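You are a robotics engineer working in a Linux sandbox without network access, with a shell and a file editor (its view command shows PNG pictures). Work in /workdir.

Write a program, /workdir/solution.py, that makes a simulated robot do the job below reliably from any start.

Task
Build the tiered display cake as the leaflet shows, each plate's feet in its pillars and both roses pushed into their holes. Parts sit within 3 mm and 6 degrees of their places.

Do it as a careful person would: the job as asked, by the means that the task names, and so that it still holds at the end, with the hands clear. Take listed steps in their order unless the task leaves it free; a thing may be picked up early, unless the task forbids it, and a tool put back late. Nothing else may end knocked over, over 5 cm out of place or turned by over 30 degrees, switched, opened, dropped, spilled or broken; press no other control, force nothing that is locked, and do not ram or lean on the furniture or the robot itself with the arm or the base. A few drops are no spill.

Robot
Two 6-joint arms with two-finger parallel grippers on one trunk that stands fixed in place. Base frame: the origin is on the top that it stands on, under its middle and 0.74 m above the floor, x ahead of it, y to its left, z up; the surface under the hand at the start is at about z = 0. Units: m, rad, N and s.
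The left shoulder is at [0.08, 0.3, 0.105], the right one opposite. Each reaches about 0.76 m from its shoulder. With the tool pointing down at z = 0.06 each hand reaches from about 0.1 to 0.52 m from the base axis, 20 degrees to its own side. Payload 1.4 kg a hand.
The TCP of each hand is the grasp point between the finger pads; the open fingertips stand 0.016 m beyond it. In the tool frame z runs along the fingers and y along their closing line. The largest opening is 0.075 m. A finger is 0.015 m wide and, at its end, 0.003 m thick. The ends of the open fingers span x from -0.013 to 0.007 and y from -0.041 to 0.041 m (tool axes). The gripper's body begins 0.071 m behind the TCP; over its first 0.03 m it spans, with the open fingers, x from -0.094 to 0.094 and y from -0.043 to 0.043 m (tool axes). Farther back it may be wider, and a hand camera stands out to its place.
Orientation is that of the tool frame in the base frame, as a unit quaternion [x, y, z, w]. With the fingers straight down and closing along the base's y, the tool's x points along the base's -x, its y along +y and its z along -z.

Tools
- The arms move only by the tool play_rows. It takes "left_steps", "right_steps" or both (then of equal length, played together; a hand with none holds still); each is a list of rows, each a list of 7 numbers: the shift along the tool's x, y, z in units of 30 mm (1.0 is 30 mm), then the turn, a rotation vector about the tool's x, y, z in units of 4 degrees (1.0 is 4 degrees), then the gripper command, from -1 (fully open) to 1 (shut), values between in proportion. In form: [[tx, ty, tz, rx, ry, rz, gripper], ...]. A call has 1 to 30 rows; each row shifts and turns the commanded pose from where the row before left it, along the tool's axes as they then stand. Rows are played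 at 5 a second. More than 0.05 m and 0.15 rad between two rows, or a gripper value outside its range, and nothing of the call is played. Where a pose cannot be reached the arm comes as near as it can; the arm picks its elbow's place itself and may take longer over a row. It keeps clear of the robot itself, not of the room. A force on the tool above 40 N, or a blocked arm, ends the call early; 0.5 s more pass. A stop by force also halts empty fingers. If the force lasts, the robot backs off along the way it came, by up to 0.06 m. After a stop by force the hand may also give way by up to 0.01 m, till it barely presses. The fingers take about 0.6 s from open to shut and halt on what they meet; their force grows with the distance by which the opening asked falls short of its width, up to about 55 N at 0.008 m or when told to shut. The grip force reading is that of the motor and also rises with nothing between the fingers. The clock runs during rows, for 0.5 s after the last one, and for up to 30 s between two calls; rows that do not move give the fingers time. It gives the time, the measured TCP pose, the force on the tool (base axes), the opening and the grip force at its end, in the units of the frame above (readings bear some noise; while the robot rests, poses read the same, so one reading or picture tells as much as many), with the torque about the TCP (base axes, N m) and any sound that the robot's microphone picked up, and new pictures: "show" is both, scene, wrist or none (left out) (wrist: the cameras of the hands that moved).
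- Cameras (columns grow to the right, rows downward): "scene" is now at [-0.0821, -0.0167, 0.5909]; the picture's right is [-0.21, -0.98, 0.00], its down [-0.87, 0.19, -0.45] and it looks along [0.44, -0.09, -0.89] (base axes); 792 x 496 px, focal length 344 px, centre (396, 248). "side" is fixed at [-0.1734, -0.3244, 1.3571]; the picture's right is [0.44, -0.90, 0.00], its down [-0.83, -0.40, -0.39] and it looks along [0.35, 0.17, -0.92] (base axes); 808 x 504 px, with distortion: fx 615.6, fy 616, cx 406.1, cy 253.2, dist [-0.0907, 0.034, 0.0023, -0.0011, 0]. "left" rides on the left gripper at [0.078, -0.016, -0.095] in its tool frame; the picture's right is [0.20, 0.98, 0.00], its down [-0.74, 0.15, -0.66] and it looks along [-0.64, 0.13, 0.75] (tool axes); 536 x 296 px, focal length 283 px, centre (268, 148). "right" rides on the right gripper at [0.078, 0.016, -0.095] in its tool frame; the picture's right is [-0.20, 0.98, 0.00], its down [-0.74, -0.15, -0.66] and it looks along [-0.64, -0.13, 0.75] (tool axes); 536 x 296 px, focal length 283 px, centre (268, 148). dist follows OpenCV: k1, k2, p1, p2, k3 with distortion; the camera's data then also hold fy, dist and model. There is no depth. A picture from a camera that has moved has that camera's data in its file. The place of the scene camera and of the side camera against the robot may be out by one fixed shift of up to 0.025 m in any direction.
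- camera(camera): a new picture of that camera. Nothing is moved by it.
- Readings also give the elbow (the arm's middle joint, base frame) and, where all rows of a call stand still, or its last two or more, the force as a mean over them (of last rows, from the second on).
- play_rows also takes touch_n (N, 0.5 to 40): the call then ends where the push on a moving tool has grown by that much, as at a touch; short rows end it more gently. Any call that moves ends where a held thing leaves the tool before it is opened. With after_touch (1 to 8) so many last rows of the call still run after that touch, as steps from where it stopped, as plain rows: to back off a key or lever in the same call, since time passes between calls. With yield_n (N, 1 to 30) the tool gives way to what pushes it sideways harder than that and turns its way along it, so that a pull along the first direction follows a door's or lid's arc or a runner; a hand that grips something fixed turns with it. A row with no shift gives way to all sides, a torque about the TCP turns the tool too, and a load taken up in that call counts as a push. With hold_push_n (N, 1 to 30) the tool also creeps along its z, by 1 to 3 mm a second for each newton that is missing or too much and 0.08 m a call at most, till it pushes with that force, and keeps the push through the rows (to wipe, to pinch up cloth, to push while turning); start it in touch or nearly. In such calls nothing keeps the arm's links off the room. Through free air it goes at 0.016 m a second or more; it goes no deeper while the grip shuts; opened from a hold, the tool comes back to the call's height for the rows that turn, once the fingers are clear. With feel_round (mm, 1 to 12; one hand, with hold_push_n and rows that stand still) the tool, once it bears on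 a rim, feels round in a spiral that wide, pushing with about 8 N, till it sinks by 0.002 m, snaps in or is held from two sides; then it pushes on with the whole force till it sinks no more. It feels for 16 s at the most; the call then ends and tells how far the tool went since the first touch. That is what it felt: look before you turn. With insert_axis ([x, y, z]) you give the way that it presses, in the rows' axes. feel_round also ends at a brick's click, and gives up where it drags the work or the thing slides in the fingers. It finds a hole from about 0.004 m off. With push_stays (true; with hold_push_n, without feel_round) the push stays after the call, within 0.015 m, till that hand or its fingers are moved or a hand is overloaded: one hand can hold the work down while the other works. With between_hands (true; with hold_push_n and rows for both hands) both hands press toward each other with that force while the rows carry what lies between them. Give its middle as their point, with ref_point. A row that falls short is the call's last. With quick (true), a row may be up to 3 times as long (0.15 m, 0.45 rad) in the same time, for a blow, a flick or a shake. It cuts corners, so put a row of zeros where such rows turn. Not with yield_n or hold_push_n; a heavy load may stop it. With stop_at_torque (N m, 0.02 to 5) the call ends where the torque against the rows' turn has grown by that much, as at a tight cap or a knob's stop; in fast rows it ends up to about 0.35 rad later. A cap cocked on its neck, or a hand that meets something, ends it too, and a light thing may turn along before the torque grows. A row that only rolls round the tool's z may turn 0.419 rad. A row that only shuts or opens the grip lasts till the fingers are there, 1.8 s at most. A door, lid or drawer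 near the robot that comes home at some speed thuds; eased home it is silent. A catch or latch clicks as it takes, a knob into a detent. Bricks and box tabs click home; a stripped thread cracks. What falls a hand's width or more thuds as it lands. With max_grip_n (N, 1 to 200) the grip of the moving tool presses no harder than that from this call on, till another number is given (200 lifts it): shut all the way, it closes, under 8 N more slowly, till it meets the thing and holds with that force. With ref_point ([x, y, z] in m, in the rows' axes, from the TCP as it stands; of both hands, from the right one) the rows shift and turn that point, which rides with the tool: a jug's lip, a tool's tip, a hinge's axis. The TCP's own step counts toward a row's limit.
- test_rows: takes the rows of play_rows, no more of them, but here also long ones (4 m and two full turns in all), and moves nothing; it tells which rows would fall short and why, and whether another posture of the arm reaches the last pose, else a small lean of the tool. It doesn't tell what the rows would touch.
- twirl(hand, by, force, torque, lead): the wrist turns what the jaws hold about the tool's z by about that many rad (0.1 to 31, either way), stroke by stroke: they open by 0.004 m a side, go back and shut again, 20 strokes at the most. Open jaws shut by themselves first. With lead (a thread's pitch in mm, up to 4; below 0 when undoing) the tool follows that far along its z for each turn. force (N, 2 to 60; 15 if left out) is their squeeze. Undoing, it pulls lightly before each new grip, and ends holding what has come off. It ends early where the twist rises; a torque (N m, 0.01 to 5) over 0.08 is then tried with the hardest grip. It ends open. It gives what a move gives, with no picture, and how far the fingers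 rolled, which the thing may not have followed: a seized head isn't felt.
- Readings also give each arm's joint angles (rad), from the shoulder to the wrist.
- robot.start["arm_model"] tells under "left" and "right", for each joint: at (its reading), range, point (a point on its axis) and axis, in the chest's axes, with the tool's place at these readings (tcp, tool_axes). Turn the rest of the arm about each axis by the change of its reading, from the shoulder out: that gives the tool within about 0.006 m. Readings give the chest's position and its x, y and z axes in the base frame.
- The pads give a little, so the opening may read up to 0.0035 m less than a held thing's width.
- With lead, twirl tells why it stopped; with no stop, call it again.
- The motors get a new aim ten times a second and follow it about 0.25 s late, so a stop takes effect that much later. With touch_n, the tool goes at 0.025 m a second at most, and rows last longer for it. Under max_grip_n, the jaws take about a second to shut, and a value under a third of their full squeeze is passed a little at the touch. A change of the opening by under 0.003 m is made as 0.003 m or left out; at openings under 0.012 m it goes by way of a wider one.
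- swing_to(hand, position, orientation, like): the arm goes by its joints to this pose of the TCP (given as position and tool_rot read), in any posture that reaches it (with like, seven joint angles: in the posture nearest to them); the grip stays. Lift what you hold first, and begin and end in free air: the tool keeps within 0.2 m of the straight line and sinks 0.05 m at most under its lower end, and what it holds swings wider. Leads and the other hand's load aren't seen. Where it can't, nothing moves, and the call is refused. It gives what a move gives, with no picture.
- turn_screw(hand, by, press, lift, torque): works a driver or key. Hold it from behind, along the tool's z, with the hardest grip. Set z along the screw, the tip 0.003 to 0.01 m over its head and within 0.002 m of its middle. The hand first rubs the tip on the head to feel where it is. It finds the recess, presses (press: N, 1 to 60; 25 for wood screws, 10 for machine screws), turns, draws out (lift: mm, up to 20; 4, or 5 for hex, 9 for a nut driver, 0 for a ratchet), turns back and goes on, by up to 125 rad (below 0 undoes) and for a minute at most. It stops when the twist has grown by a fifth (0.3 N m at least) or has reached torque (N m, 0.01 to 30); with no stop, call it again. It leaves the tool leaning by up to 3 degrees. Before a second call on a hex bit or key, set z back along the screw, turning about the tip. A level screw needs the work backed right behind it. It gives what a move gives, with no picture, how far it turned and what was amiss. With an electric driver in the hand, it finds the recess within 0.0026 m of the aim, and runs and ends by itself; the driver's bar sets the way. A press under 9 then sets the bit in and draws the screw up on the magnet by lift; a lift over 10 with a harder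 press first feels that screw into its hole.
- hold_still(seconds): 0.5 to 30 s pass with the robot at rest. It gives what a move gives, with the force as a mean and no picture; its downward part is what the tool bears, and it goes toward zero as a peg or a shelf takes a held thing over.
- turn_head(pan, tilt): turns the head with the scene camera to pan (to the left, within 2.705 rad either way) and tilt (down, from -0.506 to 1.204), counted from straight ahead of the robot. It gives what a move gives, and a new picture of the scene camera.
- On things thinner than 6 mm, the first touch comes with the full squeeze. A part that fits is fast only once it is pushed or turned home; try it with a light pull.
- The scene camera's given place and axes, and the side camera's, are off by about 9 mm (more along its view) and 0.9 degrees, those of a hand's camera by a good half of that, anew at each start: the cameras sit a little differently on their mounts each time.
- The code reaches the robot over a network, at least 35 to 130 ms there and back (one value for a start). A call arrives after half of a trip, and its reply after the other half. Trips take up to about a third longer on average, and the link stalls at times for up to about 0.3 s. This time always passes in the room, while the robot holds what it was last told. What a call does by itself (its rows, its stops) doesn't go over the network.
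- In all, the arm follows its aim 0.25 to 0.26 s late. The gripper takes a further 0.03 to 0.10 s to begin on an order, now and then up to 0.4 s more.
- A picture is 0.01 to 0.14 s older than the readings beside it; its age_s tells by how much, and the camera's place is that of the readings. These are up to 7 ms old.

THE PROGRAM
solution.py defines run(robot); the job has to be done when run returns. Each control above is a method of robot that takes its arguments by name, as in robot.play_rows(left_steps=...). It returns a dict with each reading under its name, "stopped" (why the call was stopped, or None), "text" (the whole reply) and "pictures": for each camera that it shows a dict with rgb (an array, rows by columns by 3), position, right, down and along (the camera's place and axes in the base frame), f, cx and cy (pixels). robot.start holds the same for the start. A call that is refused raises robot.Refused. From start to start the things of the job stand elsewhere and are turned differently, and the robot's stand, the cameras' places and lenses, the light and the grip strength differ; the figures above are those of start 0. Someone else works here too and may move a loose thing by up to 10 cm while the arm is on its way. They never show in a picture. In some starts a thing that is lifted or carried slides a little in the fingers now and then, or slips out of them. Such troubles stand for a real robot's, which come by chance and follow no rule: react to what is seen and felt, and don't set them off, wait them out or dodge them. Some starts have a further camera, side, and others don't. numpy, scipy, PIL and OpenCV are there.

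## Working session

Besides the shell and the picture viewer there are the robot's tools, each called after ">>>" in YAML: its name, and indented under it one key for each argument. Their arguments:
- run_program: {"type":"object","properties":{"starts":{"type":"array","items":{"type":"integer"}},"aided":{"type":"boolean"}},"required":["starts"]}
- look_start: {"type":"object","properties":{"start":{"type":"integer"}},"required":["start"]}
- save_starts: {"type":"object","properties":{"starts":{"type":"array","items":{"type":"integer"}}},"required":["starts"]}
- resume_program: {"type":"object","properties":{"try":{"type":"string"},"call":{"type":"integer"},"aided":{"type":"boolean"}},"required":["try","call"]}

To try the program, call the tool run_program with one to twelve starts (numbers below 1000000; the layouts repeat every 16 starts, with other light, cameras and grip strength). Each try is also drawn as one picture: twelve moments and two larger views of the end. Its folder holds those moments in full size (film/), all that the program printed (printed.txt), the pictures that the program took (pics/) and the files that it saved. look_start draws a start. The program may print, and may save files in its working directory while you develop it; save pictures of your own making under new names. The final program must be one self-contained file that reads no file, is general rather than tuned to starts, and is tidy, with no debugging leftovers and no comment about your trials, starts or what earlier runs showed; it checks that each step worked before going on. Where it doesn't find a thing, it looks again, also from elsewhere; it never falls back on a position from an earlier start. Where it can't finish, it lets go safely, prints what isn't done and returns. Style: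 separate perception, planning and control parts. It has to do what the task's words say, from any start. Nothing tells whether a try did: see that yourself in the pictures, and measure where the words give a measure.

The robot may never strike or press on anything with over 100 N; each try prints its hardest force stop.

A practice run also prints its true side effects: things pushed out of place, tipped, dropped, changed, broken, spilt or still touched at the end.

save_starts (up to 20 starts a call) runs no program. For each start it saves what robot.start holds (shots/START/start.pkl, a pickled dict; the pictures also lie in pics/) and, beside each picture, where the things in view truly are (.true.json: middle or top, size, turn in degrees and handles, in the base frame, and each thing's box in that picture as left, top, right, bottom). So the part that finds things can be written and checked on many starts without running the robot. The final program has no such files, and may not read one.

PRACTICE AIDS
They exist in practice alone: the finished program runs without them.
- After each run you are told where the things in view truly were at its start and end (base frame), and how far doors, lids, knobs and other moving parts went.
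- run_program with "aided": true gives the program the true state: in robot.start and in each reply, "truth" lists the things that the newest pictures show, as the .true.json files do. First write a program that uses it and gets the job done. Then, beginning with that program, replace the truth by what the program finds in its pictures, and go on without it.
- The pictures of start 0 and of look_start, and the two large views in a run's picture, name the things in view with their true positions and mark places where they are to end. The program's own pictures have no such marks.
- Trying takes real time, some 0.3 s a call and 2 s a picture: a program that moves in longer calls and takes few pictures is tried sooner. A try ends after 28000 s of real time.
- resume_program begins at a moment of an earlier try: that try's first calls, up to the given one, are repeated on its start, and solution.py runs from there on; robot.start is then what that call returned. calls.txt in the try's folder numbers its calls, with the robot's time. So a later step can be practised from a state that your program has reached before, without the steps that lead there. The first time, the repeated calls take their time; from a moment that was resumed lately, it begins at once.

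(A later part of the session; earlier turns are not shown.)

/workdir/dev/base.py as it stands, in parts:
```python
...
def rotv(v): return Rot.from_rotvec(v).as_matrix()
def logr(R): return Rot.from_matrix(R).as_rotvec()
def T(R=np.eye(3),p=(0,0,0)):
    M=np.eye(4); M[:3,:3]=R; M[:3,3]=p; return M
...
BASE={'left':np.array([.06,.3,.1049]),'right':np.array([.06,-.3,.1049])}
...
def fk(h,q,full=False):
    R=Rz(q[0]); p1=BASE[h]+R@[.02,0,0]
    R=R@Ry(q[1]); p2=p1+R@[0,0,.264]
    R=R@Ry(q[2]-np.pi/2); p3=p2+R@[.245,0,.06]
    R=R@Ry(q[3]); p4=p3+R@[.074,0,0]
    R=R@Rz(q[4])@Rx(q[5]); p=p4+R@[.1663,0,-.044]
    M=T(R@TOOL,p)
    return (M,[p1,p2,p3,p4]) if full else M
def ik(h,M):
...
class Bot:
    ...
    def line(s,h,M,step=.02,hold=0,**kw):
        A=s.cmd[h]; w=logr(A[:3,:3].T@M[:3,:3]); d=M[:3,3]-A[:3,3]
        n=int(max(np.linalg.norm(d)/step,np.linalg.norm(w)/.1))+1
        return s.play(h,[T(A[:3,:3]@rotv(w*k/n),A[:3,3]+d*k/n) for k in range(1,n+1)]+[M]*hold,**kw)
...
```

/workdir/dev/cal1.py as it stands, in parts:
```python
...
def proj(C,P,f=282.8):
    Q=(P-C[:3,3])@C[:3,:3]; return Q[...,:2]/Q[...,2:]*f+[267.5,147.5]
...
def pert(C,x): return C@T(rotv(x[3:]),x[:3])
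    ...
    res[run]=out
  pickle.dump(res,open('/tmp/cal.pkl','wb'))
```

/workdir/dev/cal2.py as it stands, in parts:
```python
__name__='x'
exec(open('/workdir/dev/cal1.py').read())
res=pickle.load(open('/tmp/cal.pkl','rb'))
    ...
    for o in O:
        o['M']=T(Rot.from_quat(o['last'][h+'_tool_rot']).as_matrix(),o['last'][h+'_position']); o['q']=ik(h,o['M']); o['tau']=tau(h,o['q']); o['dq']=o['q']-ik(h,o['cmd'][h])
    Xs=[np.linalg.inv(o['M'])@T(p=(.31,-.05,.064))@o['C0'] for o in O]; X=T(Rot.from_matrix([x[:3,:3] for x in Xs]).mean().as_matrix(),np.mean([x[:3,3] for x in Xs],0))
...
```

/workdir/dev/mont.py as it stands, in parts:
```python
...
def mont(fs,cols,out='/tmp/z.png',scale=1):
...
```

View /tmp/z.png

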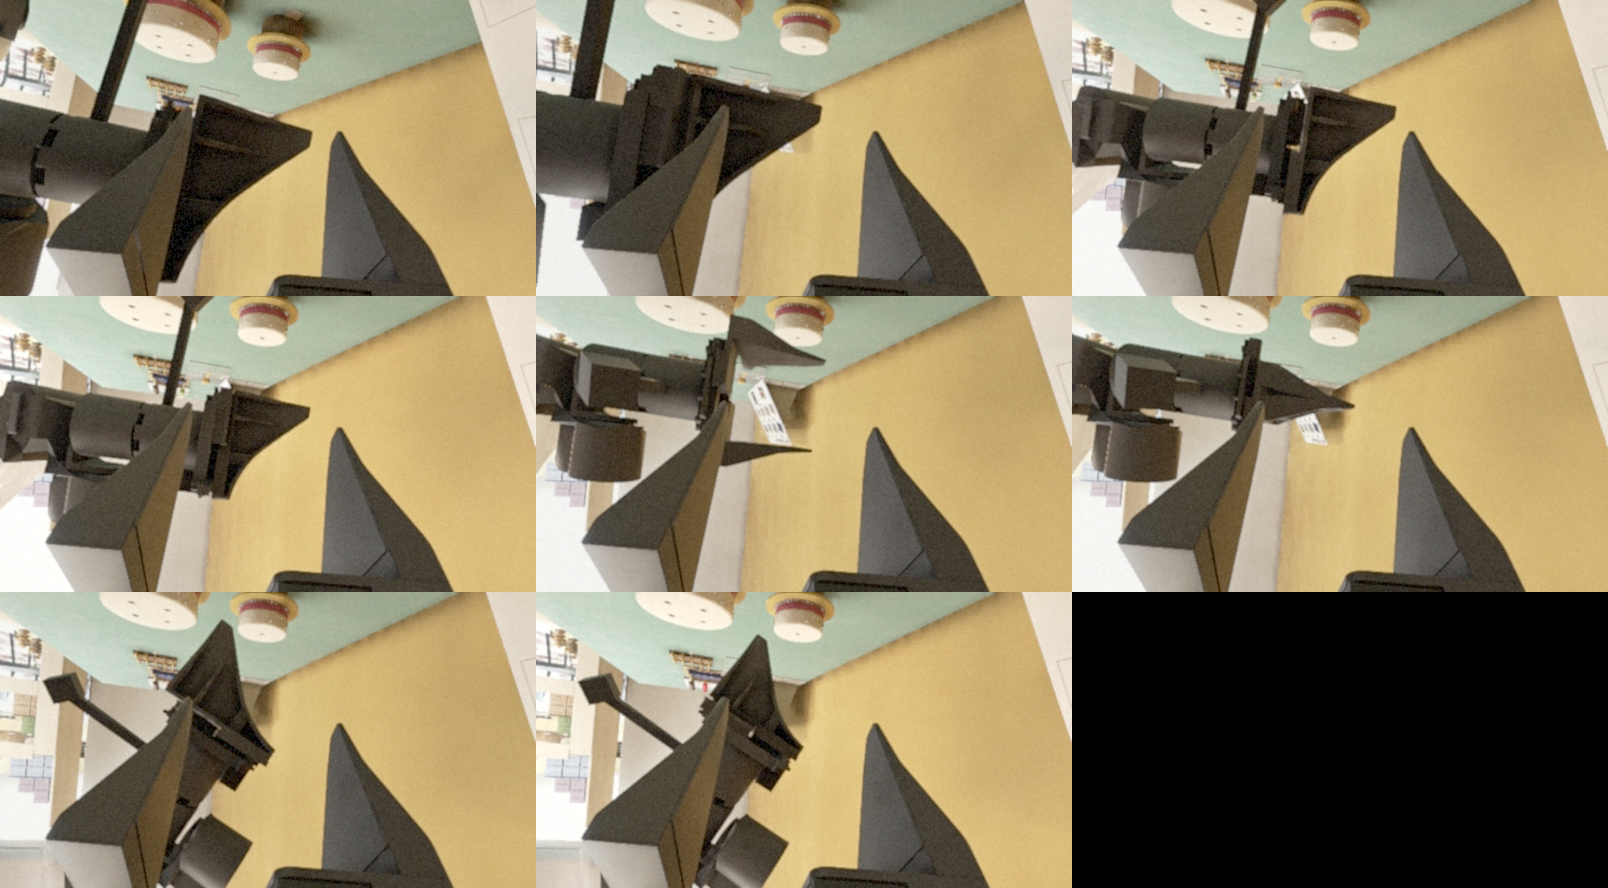

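```bash
cd /workdir; cat > dev/cal3.py <<'E'
__name__='x'
exec(open('/workdir/dev/cal1.py').read())
res=pickle.load(open('/tmp/cal.pkl','rb'))
CAL={}
def readM(o,h): return T(Rot.from_quat(o[h+'_tool_rot']).as_matrix(),o[h+'_position'])
for run,out in res.items():
  for h in BASE:
    O=[o for o in out if o['h']==h and o['rms']<.2 and abs(o['R']-.0941)<.0006]
    for o in O: o['M']=readM(o['last'],h); o['q']=ik(h,o['M'])
    Xs=[np.linalg.inv(o['M'])@T(p=(.31,-.05,.064))@o['C0'] for o in O]; X=T(Rot.from_matrix([x[:3,:3] for x in Xs]).mean().as_matrix(),np.mean([x[:3,3] for x in Xs],0))
    def tool(x,q,h=h): return T(rotv([x[14],x[15],0]),x[11:14])@fk(h,q+np.r_[x[6:11],0])
    def f(x):
        r=[]
        for o in O:
            C=tool(x,o['q'])@pert(X,x[:6]); Ct=T(p=[.31,-.05,.064])@o['C']
            r.append(np.r_[(C-Ct)[:3,3]*1e3,logr(Ct[:3,:3].T@C[:3,:3])/D*3])
        return np.r_[np.ravel(r),x*30]
    x=lsq(f,np.zeros(16)).x
    CAL[run[14:],h]=(lambda o,x=x,tool=tool,h=h:tool(x,ik(h,readM(o,h))),pert(X,x[:6]),X)
def ortho(rgb,C,O,u,v,ur,vr,s,gam=.55,grid=.01):
    U,V=np.meshgrid(np.arange(*ur,1/s),np.arange(*vr,1/s))
    p=proj(C,O+U[...,None]*u+V[...,None]*v).astype(np.float32)
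    im=(255*(cv2.remap(rgb,p[...,0],p[...,1],cv2.INTER_CUBIC)/255)**gam).astype('uint8')
    ov=im.copy()
    for k in np.arange(np.ceil(ur[0]/grid),ur[1]/grid):
        X=int((k*grid-ur[0])*s); cv2.line(ov,(X,0),(X,9999),(0,255,255),1); cv2.putText(im,str(int(round(k*grid*1e3))),(X,12),0,.4,(0,0,255))
    for k in np.arange(np.ceil(vr[0]/grid),vr[1]/grid):
        Y=int((k*grid-vr[0])*s); cv2.line(ov,(0,Y),(9999,Y),(0,255,255),1); cv2.putText(im,str(int(round(k*grid*1e3))),(0,Y),0,.4,(0,0,255))
    return cv2.addWeighted(im,.8,ov,.2,0)
E
python3 - <<'E'
exec(open('/workdir/dev/cal3.py').read())
for k in CAL: print(k,CAL[k][2][:3,3],logr(CAL[k][2][:3,:3]),CAL[k][1][:3,3])
sys.path.insert(0,'dev'); from mont import mont
L=[l for l in pickle.load(open('runs/006_start7/log.pkl','rb')) if l['tag']=='grip' and l['cam']=='left']
ims=[]
for i,pl,off in((3,'x',0),(7,'x',0),(1,'x',0),(4,'y',0)):
    l=L[i]; C=CAL['7','left'][0](l['last'])@CAL['7','left'][1]; M=CAL['7','right'][0](l['last'])
    ims.append(ortho(l['pic']['rgb'],C,M[:3,3],M[:3,2],M[:3,0] if pl=='x' else M[:3,1],(-.27,.03) if i!=1 else (-.1,.03),(-.15,.11) if i!=1 else (-.08,.03),2650 if i!=1 else 6000,grid=.02 if i!=1 else .01))
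mont(ims,2)
E
```

```text
('7', 'left') [ 0.0762 -0.0164 -0.0947] [-0.6    -0.4877  1.3036] [ 0.0874 -0.0165 -0.103 ]
('7', 'right') [ 0.0773  0.0163 -0.094 ] [-0.5156 -0.6325  1.6892] [ 0.0787  0.0165 -0.0958]
('10', 'left') [ 0.0769 -0.0166 -0.0955] [-0.5996 -0.4875  1.3034] [ 0.0747 -0.0131 -0.093 ]
('10', 'right') [ 0.0772  0.0162 -0.094 ] [-0.5151 -0.6314  1.6897] [ 0.0726  0.0238 -0.0911]
('11', 'left') [ 0.0769 -0.0166 -0.0956] [-0.5992 -0.4869  1.303 ] [ 0.0785 -0.0184 -0.1016]
('11', 'right') [ 0.0773  0.0161 -0.094 ] [-0.5145 -0.631   1.6902] [ 0.0839  0.0152 -0.0979]
```

View /tmp/z.png

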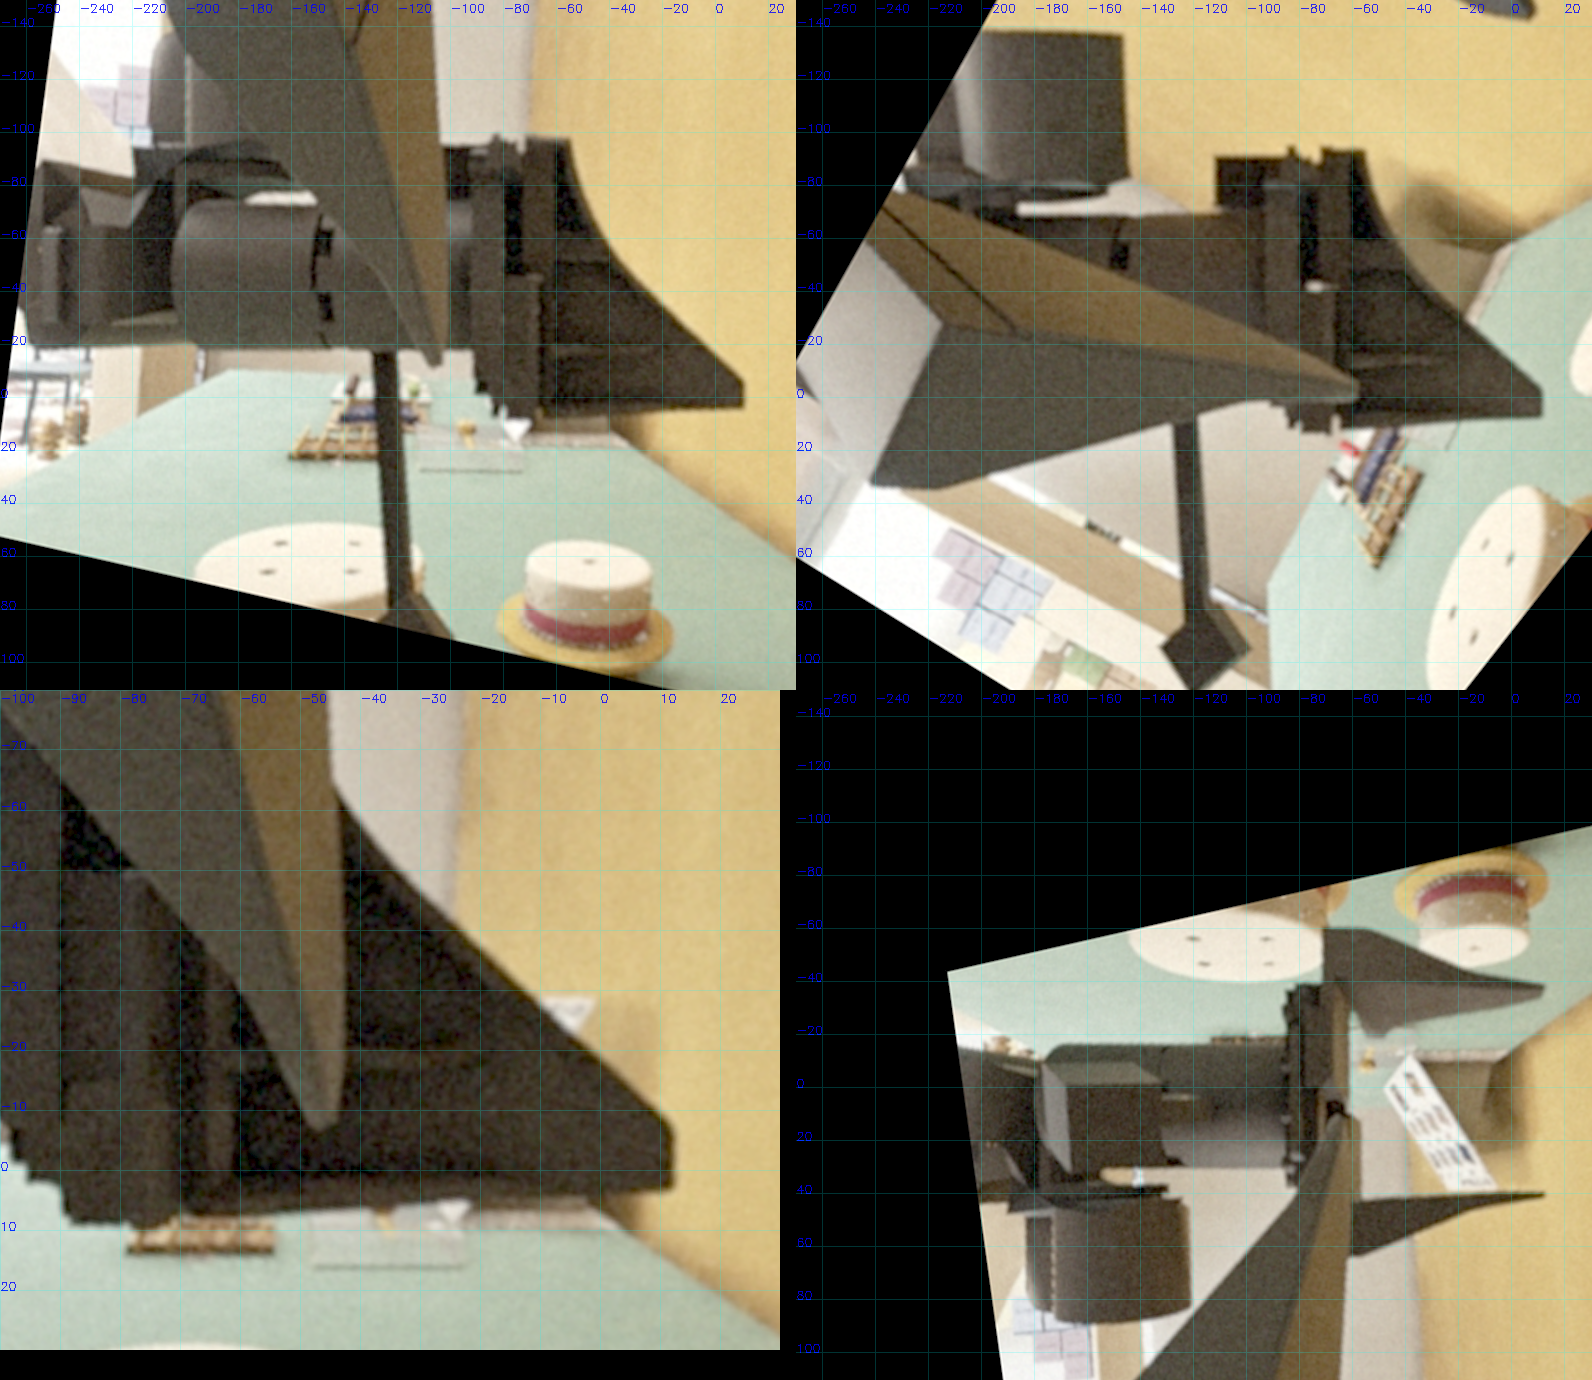

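```bash
cd /workdir; python3 - <<'E'
exec(open('/workdir/dev/cal3.py').read())
sys.path.insert(0,'dev'); from mont import mont
L=pickle.load(open('runs/005_start7/log.pkl','rb'))
L6=[l for l in pickle.load(open('runs/006_start7/log.pkl','rb')) if l['tag']=='grip' and l['cam']=='left']
def draw(l,objs,box,s):
    h=l['cam']; C=CAL['7',h][0](l['last'])@CAL['7',h][1]
    im=cv2.resize((255*(l['pic']['rgb']/255)**.7).astype('uint8'),None,fx=s,fy=s,interpolation=cv2.INTER_CUBIC)
    t=np.linspace(0,2*np.pi,90)
    for c,rings in objs:
        for r,z in rings:
            for p in (proj(C,np.c_[c[0]+r*np.cos(t),c[1]+r*np.sin(t),z+0*t])+.5)*s: cv2.circle(im,tuple(p.astype(int)),1,(0,0,255),-1)
    return im[box[1]*s:box[3]*s,box[0]*s:box[2]*s]
m=[l for l in L if l['tag']=='mid']
mid=((.29,-.3),[(.078,.045),(.078,.05),(.06,.09),(.06,0)]); top=((.455,-.305),[(.055,.045),(.055,.05),(.04,.084),(.04,0)])
hs=[((.29+a*.024,-.3+b*.024),[(.001,.09)]) for a in(-1,1) for b in(-1,1)]
mont([draw(m[1],[mid],(180,20,400,190),3),draw(m[0],[mid],(170,30,390,200),3),draw(L6[2],[mid,top]+hs,(110,0,330,90),3),draw([l for l in L if l['tag']=='top'][0],[mid,top],(330,0,536,170),3)],2)
E
```

```text
(no output)
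```

View /tmp/z.png

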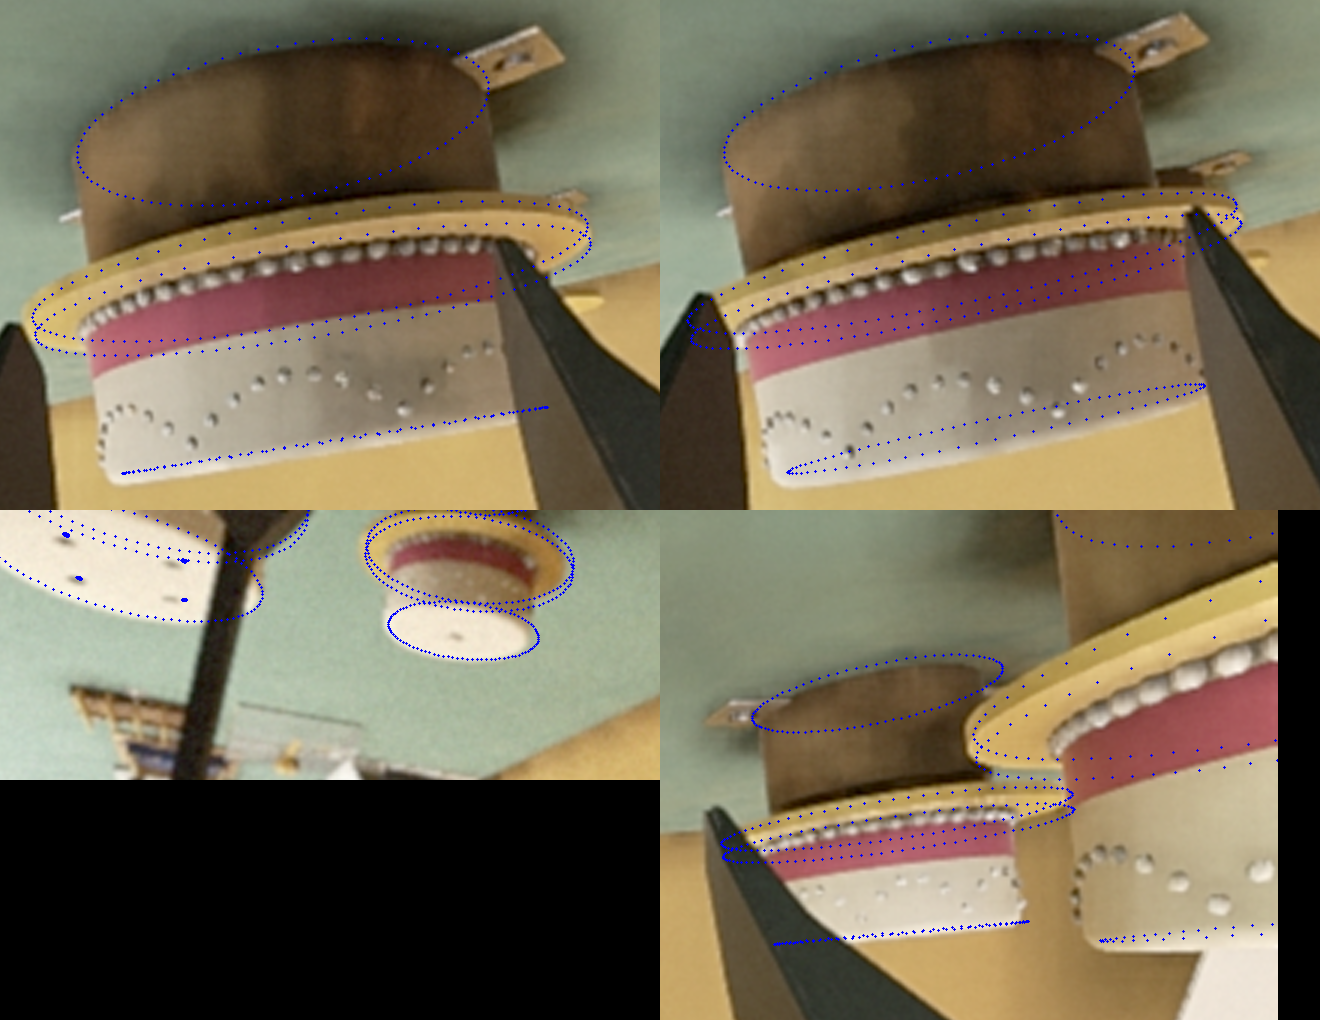

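```bash
mkdir -p /workdir/src; cd /workdir; cat > src/a_geometry.py <<'E'
"""Builds the tiered display cake with a two-armed robot.

The file has five parts: geometry (the robot's and the parts' shapes), perception,
planning, control, and the job itself, which follows the leaflet's steps.
"""
from dataclasses import dataclass, field, replace

import cv2
import numpy as np
from scipy import ndimage
from scipy.optimize import least_squares
from scipy.spatial.transform import Rotation

# ======================================================================================
# Geometry
# ======================================================================================

DEG = np.pi / 180
MM = 1e-3
UP = np.array([0.0, 0.0, 1.0])
HANDS = ("left", "right")


def norm(v):
    return np.linalg.norm(v, axis=-1)


def unit(v):
    v = np.asarray(v, float)
    return v / np.maximum(norm(v), 1e-12)[..., None]


def wrap(angle, period=2 * np.pi):
    return (angle + period / 2) % period - period / 2


def rot(vector):
    return Rotation.from_rotvec(vector).as_matrix()


def rotvec(matrix):
    return Rotation.from_matrix(matrix).as_rotvec()


def turn(axis, angle):
    """Rotation matrices about a coordinate axis (0, 1 or 2) for any array of angles."""
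    angle = np.asarray(angle, float)
    i, j = (axis + 1) % 3, (axis + 2) % 3
    out = np.zeros(angle.shape + (3, 3))
    out[..., axis, axis] = 1
    out[..., i, i] = out[..., j, j] = np.cos(angle)
    out[..., j, i] = np.sin(angle)
    out[..., i, j] = -np.sin(angle)
    return out


def pose(rotation=np.eye(3), position=(0.0, 0.0, 0.0)):
    rotation, position = np.asarray(rotation, float), np.asarray(position, float)
    out = np.zeros(np.broadcast_shapes(rotation.shape[:-2], position.shape[:-1]) + (4, 4))
    out[..., :3, :3], out[..., :3, 3], out[..., 3, 3] = rotation, position, 1
    return out


def shift(vector):
    return pose(position=vector)


def inverse(frame):
    back = np.swapaxes(frame[..., :3, :3], -1, -2)
    return pose(back, -(back @ frame[..., :3, 3:])[..., 0])


def apply(frame, points):
    return points @ np.swapaxes(frame[..., :3, :3], -1, -2) + frame[..., None, :3, 3]


def nudge(frame, step):
    """The frame shifted and turned about its own origin by a 6-vector in outer axes."""
    return pose(rot(step[3:6]) @ frame[:3, :3], frame[:3, 3] + step[:3])


def gap(start, goal):
    """The 6-vector that nudges one frame onto another."""
    return np.r_[goal[:3, 3] - start[:3, 3], rotvec(goal[:3, :3] @ start[:3, :3].T)]


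def axis_frame(axis, origin):
    """A frame whose z is the axis and whose y is level."""
    axis = unit(axis)
    azimuth, tilt = np.arctan2(axis[..., 1], axis[..., 0]), np.arccos(np.clip(axis[..., 2], -1, 1))
    return pose(turn(2, azimuth) @ turn(1, tilt), origin)


def ring(radius, height, angles):
    return np.stack(np.broadcast_arrays(radius * np.cos(angles), radius * np.sin(angles), height), -1)


def grid(*axes):
    """Every combination of the given values, as one flat array for each axis."""
    return [a.ravel() for a in np.meshgrid(*axes, indexing="ij")]


class ArmModel:
    """Kinematics and bulk of one arm, with the corrections that calibration finds."""

    LOW = np.array([-2.58, -1.535, 0.035, -1.535, -1.535, -2.059])
    HIGH = np.array([2.58, 2.059, 3.054, 1.535, 1.535, 2.059])
    SHOULDER = np.array([0.02, 0.0, 0.0])
    UPPER = np.array([0.0, 0.0, 0.264])
    FORE = np.array([0.245, 0.0, 0.06])
    LINK = np.array([0.074, 0.0, 0.0])
    TOOL = pose([[0, 0, 1], [0, 1, 0], [-1, 0, 0]], [0.1663, 0.0, -0.044])
    # Spheres (x, z, radius in mm) that fill one finger, in tool axes.
    FINGER = MM * np.array(
        [(-4, 11, 2), (2, 11, 2), (-9, 5, 2), (3, 5, 2), (-14, 0, 2.5), (-5, 0, 2.5), (3, -3, 2.5)]
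        + [(x, -12, 3) for x in (-24, -11, 2)] + [(x, -24, 4) for x in (-34, -22, -10, 2)]
        + [(x, -38, 7) for x in (-46, -30, -15, 0)] + [(x, -59, 11) for x in (-84, -64, -44, -23, -2)])

    def __init__(self, hand):
        self.side = 1 if hand == "left" else -1
        self.nominal_base = shift([0.06, 0.3 * self.side, 0.105])
        self.base = self.nominal_base
        self.offsets = np.zeros(6)
        self.mount = np.eye(4)
        lens_y = -17 * self.side
        body = [(x, y, -79, 13) for x in (-81, -56, -31, -6) for y in (-29, 0, 29)]
        body += [(-44, 0, z, 31) for z in (-115, -140, -165, -190)]
        body += [(x, lens_y * (x + 44) / 130, -122, 8) for x in (-5, 12, 29, 46, 63)]
        body += [(87, lens_y + y, -108, 18) for y in (-11, 11)]
        links = [[(0, 0, -70, 48), (10, 0, -10, 55)],
                 [(0, 0, z, 42) for z in (55, 100, 145, 190)] + [(0, 0, 255, 54)],
                 [(25, 0, 45, 48)] + [(x, 0, 60, 35) for x in (80, 120, 160, 200)] + [(245, 0, 60, 42)],
                 [(35, 0, 15, 36), (74, 0, 66, 41)], body]
        self.links = [MM * np.array(spheres, float) for spheres in links]
        self.radii = np.concatenate([s[:, 3] for s in self.links] + [self.FINGER[:, 2]] * 2)
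        self.group = np.repeat(np.arange(6), [len(s) for s in self.links] + [2 * len(self.FINGER)])

    def joints(self, angles):
        """The six joint angles in this model's convention, from the seven that are read."""
        s = -self.side
        return np.array([s * angles[0], angles[1], angles[3], angles[4],
                         -s * (angles[5] - np.pi / 2), s * angles[6]])

    def frames(self, q, nominal=False):
        q = np.asarray(q) + (0 if nominal else self.offsets)
        waist = (self.nominal_base if nominal else self.base) @ pose(turn(2, q[..., 0]))
        upper = waist @ pose(turn(1, q[..., 1]), self.SHOULDER)
        fore = upper @ pose(turn(1, q[..., 2] - np.pi / 2), self.UPPER)
        link = fore @ pose(turn(1, q[..., 3]), self.FORE)
        tool = link @ pose(turn(2, q[..., 4]) @ turn(0, q[..., 5]), self.LINK) @ self.TOOL
        return waist, upper, fore, link, tool

    def tool(self, q, nominal=False):
        return self.frames(q, nominal)[-1]

    def solve(self, tool, nominal=False):
        """Joint readings that put the tool at the given poses; NaN where out of reach."""
        wrist = inverse(self.nominal_base if nominal else self.base) @ tool @ inverse(self.TOOL)
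        x, y, z = np.moveaxis(wrist[..., :3, 3], -1, 0)
        waist = np.arctan2(y, x)
        rest = turn(2, -waist) @ wrist[..., :3, :3]
        yaw = np.arcsin(np.clip(rest[..., 1, 0], -1, 1))
        pitch = np.arctan2(-rest[..., 2, 0], rest[..., 0, 0])
        rest = turn(2, -yaw) @ turn(1, -pitch) @ rest
        roll = np.arctan2(rest[..., 2, 1], rest[..., 1, 1])
        out = np.hypot(x, y) - self.SHOULDER[0] - self.LINK[0] * np.cos(pitch)
        high = z + self.LINK[0] * np.sin(pitch)
        a, b = norm(self.UPPER), norm(self.FORE)
        cosine = (out ** 2 + high ** 2 - a * a - b * b) / (2 * a * b)
        bend = np.arccos(np.where(np.abs(cosine) < 1, cosine, np.nan))
        shoulder = np.arctan2(out, high) - np.arctan2(b * np.sin(bend), a + b * np.cos(bend))
        elbow = bend + np.arctan2(self.FORE[2], self.FORE[0])
        q = np.stack([waist, shoulder, elbow, wrap(pitch - shoulder - elbow + np.pi / 2), yaw, roll], -1)
        return q - (0 if nominal else self.offsets)

    def slack(self, q):
        """How far (rad) the joints are from their limits and from a stretched elbow."""
        room = np.minimum(np.minimum(q - self.LOW, self.HIGH - q).min(-1), q[..., 2] - 0.5)
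        return np.nan_to_num(room, nan=-1.0)

    def jacobian(self, q):
        here = self.tool(q)
        return np.array([gap(here, there) for there in self.tool(q + 1e-5 * np.eye(6))]).T / 1e-5

    def finger_centres(self, width):
        x, z, radius = self.FINGER.T
        return np.concatenate([np.c_[x, s * (width / 2 + radius), z] for s in (1, -1)])

    def spheres(self, q, width):
        frames = self.frames(q)
        parts = [apply(frame, link[:, :3]) for frame, link in zip(frames, self.links)]
        return np.concatenate(parts + [apply(frames[-1], self.finger_centres(width))], -2)
E
cat > /tmp/t.py <<'E'
exec(open('/workdir/src/a_geometry.py').read())
np.set_printoptions(precision=3,suppress=True,linewidth=200)
A={h:ArmModel(h) for h in HANDS}
def cyl(P,r,c):
    d=np.hypot(P[...,0]-c[0],P[...,1]-c[1])-c[2]; v=np.maximum(c[3]-P[...,2],P[...,2]-c[4])
    return (np.hypot(np.maximum(d,0),np.maximum(v,0))+np.minimum(np.maximum(d,v),0)-r).min(-1)
def grip(R,beta,psi,up,tilt):
    # tool in tier frame
    u=np.c_[np.sin(beta),np.cos(beta)]  # direction to centre in tool (x,z)
    out=np.array([[.004,.012],[-.006,.012],[.005,-.005],[-.017,0]])
    k=(u@out.T).argmax(1); c=out[k]+u*(R+.005)
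    z=np.c_[np.cos(psi),np.sin(psi),0*psi]; y=up[:,None]*UP; x=np.cross(y,z)
    M=pose(np.stack([x,y,z],-1),-x*c[:,:1]-z*c[:,1:])
    return M@pose(turn(0,tilt*up))
for y0 in(-.05,-.15,-.25):
  for name,c,R in(('mid',(.29,y0-.25,.048),.06),('top',(.455,y0-.255,.048),.04)):
    beta,psi,up,tilt=grid(np.arange(-45,91,15)*DEG,np.arange(-180,180,.5)*DEG,[1,-1],np.array([0,1,2,3,4,6])*DEG)
    M=shift(c)@grip(R,beta,psi,up,tilt); a=A['right']; q=a.solve(M); ok=a.slack(q)>.02
    q,beta,psi,up,tilt=[v[ok] for v in(q,beta,psi,up,tilt)]
    P=a.spheres(q,.02); g=a.group
    cl=np.minimum((P[:,g>0,2]-a.radii[g>0]).min(1),cyl(P[:,g>0],a.radii[g>0],(.31,y0,.115,0,.17)))
    cl=np.minimum(cl,cyl(P,a.radii,(.455,y0-.255,.055,0,.085)) if name=='mid' else cyl(P,a.radii,(.29,y0-.25,.06,0,.046)))
    s=(norm(P[:,g>2][:,:,None]-P[:,g<2][:,None])-a.radii[g>2][:,None]-a.radii[g<2]).min((1,2)); cl=np.minimum(cl,s)
    print(y0,name)
    for u in(1,-1):
      for b in np.unique(beta)[::3]:
        m=(cl>.002)&(beta==b)&(up==u)
        if m.any():
            print('   up',u,'beta',round(b/DEG),[(round(t/DEG),round(psi[m&(tilt==t)].min()/DEG),round(psi[m&(tilt==t)].max()/DEG)) for t in np.unique(tilt[m])], (q[m][a.slack(q[m]).argmax()]/DEG).round())
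E
python3 /tmp/t.py
```

```text
-0.05 mid
   up 1 beta 90 [(1, 39, 40), (2, 34, 41), (3, 30, 44), (4, 26, 47), (6, 18, 49)] [-52.  22. 163. -69.  77.  64.]
-0.05 top
   up 1 beta -45 [(6, 56, 60)] [-33.  40. 107.  53.  84. -20.]
   up 1 beta 0 [(0, 50, 51), (1, 50, 51), (2, 50, 52), (3, 49, 54), (4, 48, 56), (6, 46, 58)] [-36.  31. 133. -39.  80.  54.]
   up 1 beta 45 [(0, 45, 53), (1, 44, 53), (2, 44, 54), (3, 44, 56), (4, 43, 58), (6, 40, 60)] [-35.  35. 132. -55.  74.  68.]
   up 1 beta 90 [(0, 42, 61), (1, 42, 61), (2, 40, 62), (3, 40, 64), (4, 38, 66), (6, 32, 68)] [-29.  39. 129. -64.  64.  77.]
   up -1 beta -45 [(1, 50, 54), (2, 46, 53), (3, 44, 52), (4, 44, 50), (6, 44, 46)] [ -32.   32.  149.  -75.   76. -106.]
   up -1 beta 90 [(4, -68, -67), (6, -70, -66)] [ 23.  62.  63.  74. -84.  20.]
-0.15 mid
   up 1 beta 45 [(2, -4, -2), (3, -5, 1), (4, -6, 5), (6, -7, 7)] [-90.   9. 169. -36.  82.  39.]
   up 1 beta 90 [(1, 18, 22), (2, 12, 22), (3, 8, 24), (4, 4, 28), (6, -3, 30)] [-71.  26. 160. -74.  74.  69.]
-0.15 top
   up 1 beta 45 [(4, 43, 46), (6, 40, 47)] [-46.  42. 104.   6.  83.  28.]
   up 1 beta 90 [(0, 42, 48), (1, 42, 48), (2, 40, 48), (3, 40, 50), (4, 38, 53), (6, 32, 54)] [-41.  43. 116. -49.  73.  70.]
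   up -1 beta 90 [(3, -80, -80), (4, -82, -79), (6, -82, -78)] [  9.  49.  92.  10. -83. -30.]
-0.25 mid
   up 1 beta -45 [(2, -2, -1), (3, -4, 0), (4, -4, 2), (6, -6, 4)] [-88.  10. 169. -41.  82.  42.]
   up 1 beta 0 [(2, -10, -7), (3, -12, -6), (4, -15, -3), (6, -17, -1)] [-95.  15. 168. -54.  80.  52.]
   up 1 beta 45 [(1, -5, -3), (2, -10, -2), (3, -13, 0), (4, -16, 3), (6, -22, 5)] [-93.  24. 162. -72.  75.  66.]
   up 1 beta 90 [(0, 12, 12), (1, 0, 12), (2, -6, 13), (3, -10, 16), (4, -14, 18), (6, -21, 20)] [-79.  31. 147. -70.  70.  73.]
   up -1 beta -45 [(2, -3, -2), (3, -5, -4), (4, -7, -6)] [ -88.   27.  170.  -82.   83. -115.]
-0.25 top
   up 1 beta 90 [(3, 40, 40), (4, 38, 42), (6, 32, 43)] [-50.  52.  90. -13.  80.  51.]
```

```bash
cd /workdir; python3 - <<'E'
exec(open('/workdir/dev/cal3.py').read())
sys.path.insert(0,'dev'); from mont import mont
ims=[]
for run in res:
    L=[l for l in pickle.load(open(run+'/log.pkl','rb')) if l['tag']=='cal']
    for o in res[run][3::14][:5]:
        l=[l for l in L if l['last']['t']==o['last']['t']][0]
        for hp in H[:2]:
            d=o['C'][:3,3]-hp
            im=ortho(l['pic']['rgb'],o['C'],hp,np.array([1.,0,0]),np.array([0,-1.,0]),(-.008,.008),(-.008,.008),10000,1,.004)
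            cv2.line(im,(80,80),tuple((80+unit(d[:2])*[70,-70]).astype(int)),(255,0,0)); cv2.putText(im,str(int(np.arcsin(unit(d)[2])/D)),(120,150),0,.6,(255,0,0)); ims.append(im)
mont(ims,10)
for run in res:
    L=[l for l in pickle.load(open(run+'/log.pkl','rb')) if l['tag']=='cal']
    for h in BASE:
        v=[]
        for o in res[run]:
            if o['h']!=h: continue
            l=[l for l in L if l['last']['t']==o['last']['t']][0]; im=l['pic']['rgb'].astype(float)
            p=proj(o['C'],H[1:]*.5).astype(int); c=np.median(im[p[:,1].clip(0,295),p[:,0]],0)
            g=im[(im[...,1]>im[...,0]+3)&(im[...,1]>40)]; g=np.median(g,0)
            v.append([c[1],np.log(c[0]/c[1]),np.log(c[1]/c[2]),g[1],np.log(g[0]/g[1]),np.log(g[1]/g[2])])
        print(run,h,np.mean(v,0).round(2),np.std(v,0).round(3))
E
```

```text
runs/004_start7 left [189.02   0.1    0.2  125.85  -0.12   0.23] [15.85   0.018  0.034 13.403  0.009  0.03 ]
runs/004_start7 right [177.     0.1    0.19 117.53  -0.13   0.22] [ 9.446  0.008  0.018 10.104  0.011  0.018]
runs/004_start10 left [189.35   0.14   0.27 123.12  -0.08   0.29] [23.292  0.031  0.042 12.872  0.013  0.027]
runs/004_start10 right [181.77   0.14   0.25 118.17  -0.08   0.27] [13.087  0.015  0.021  8.644  0.013  0.022]
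runs/004_start11 left [156.04   0.1    0.22  90.32  -0.16   0.22] [21.955  0.034  0.041  7.699  0.009  0.018]
runs/004_start11 right [139.02   0.15   0.23  88.7   -0.14   0.21] [13.305  0.02   0.022  6.071  0.008  0.013]
```

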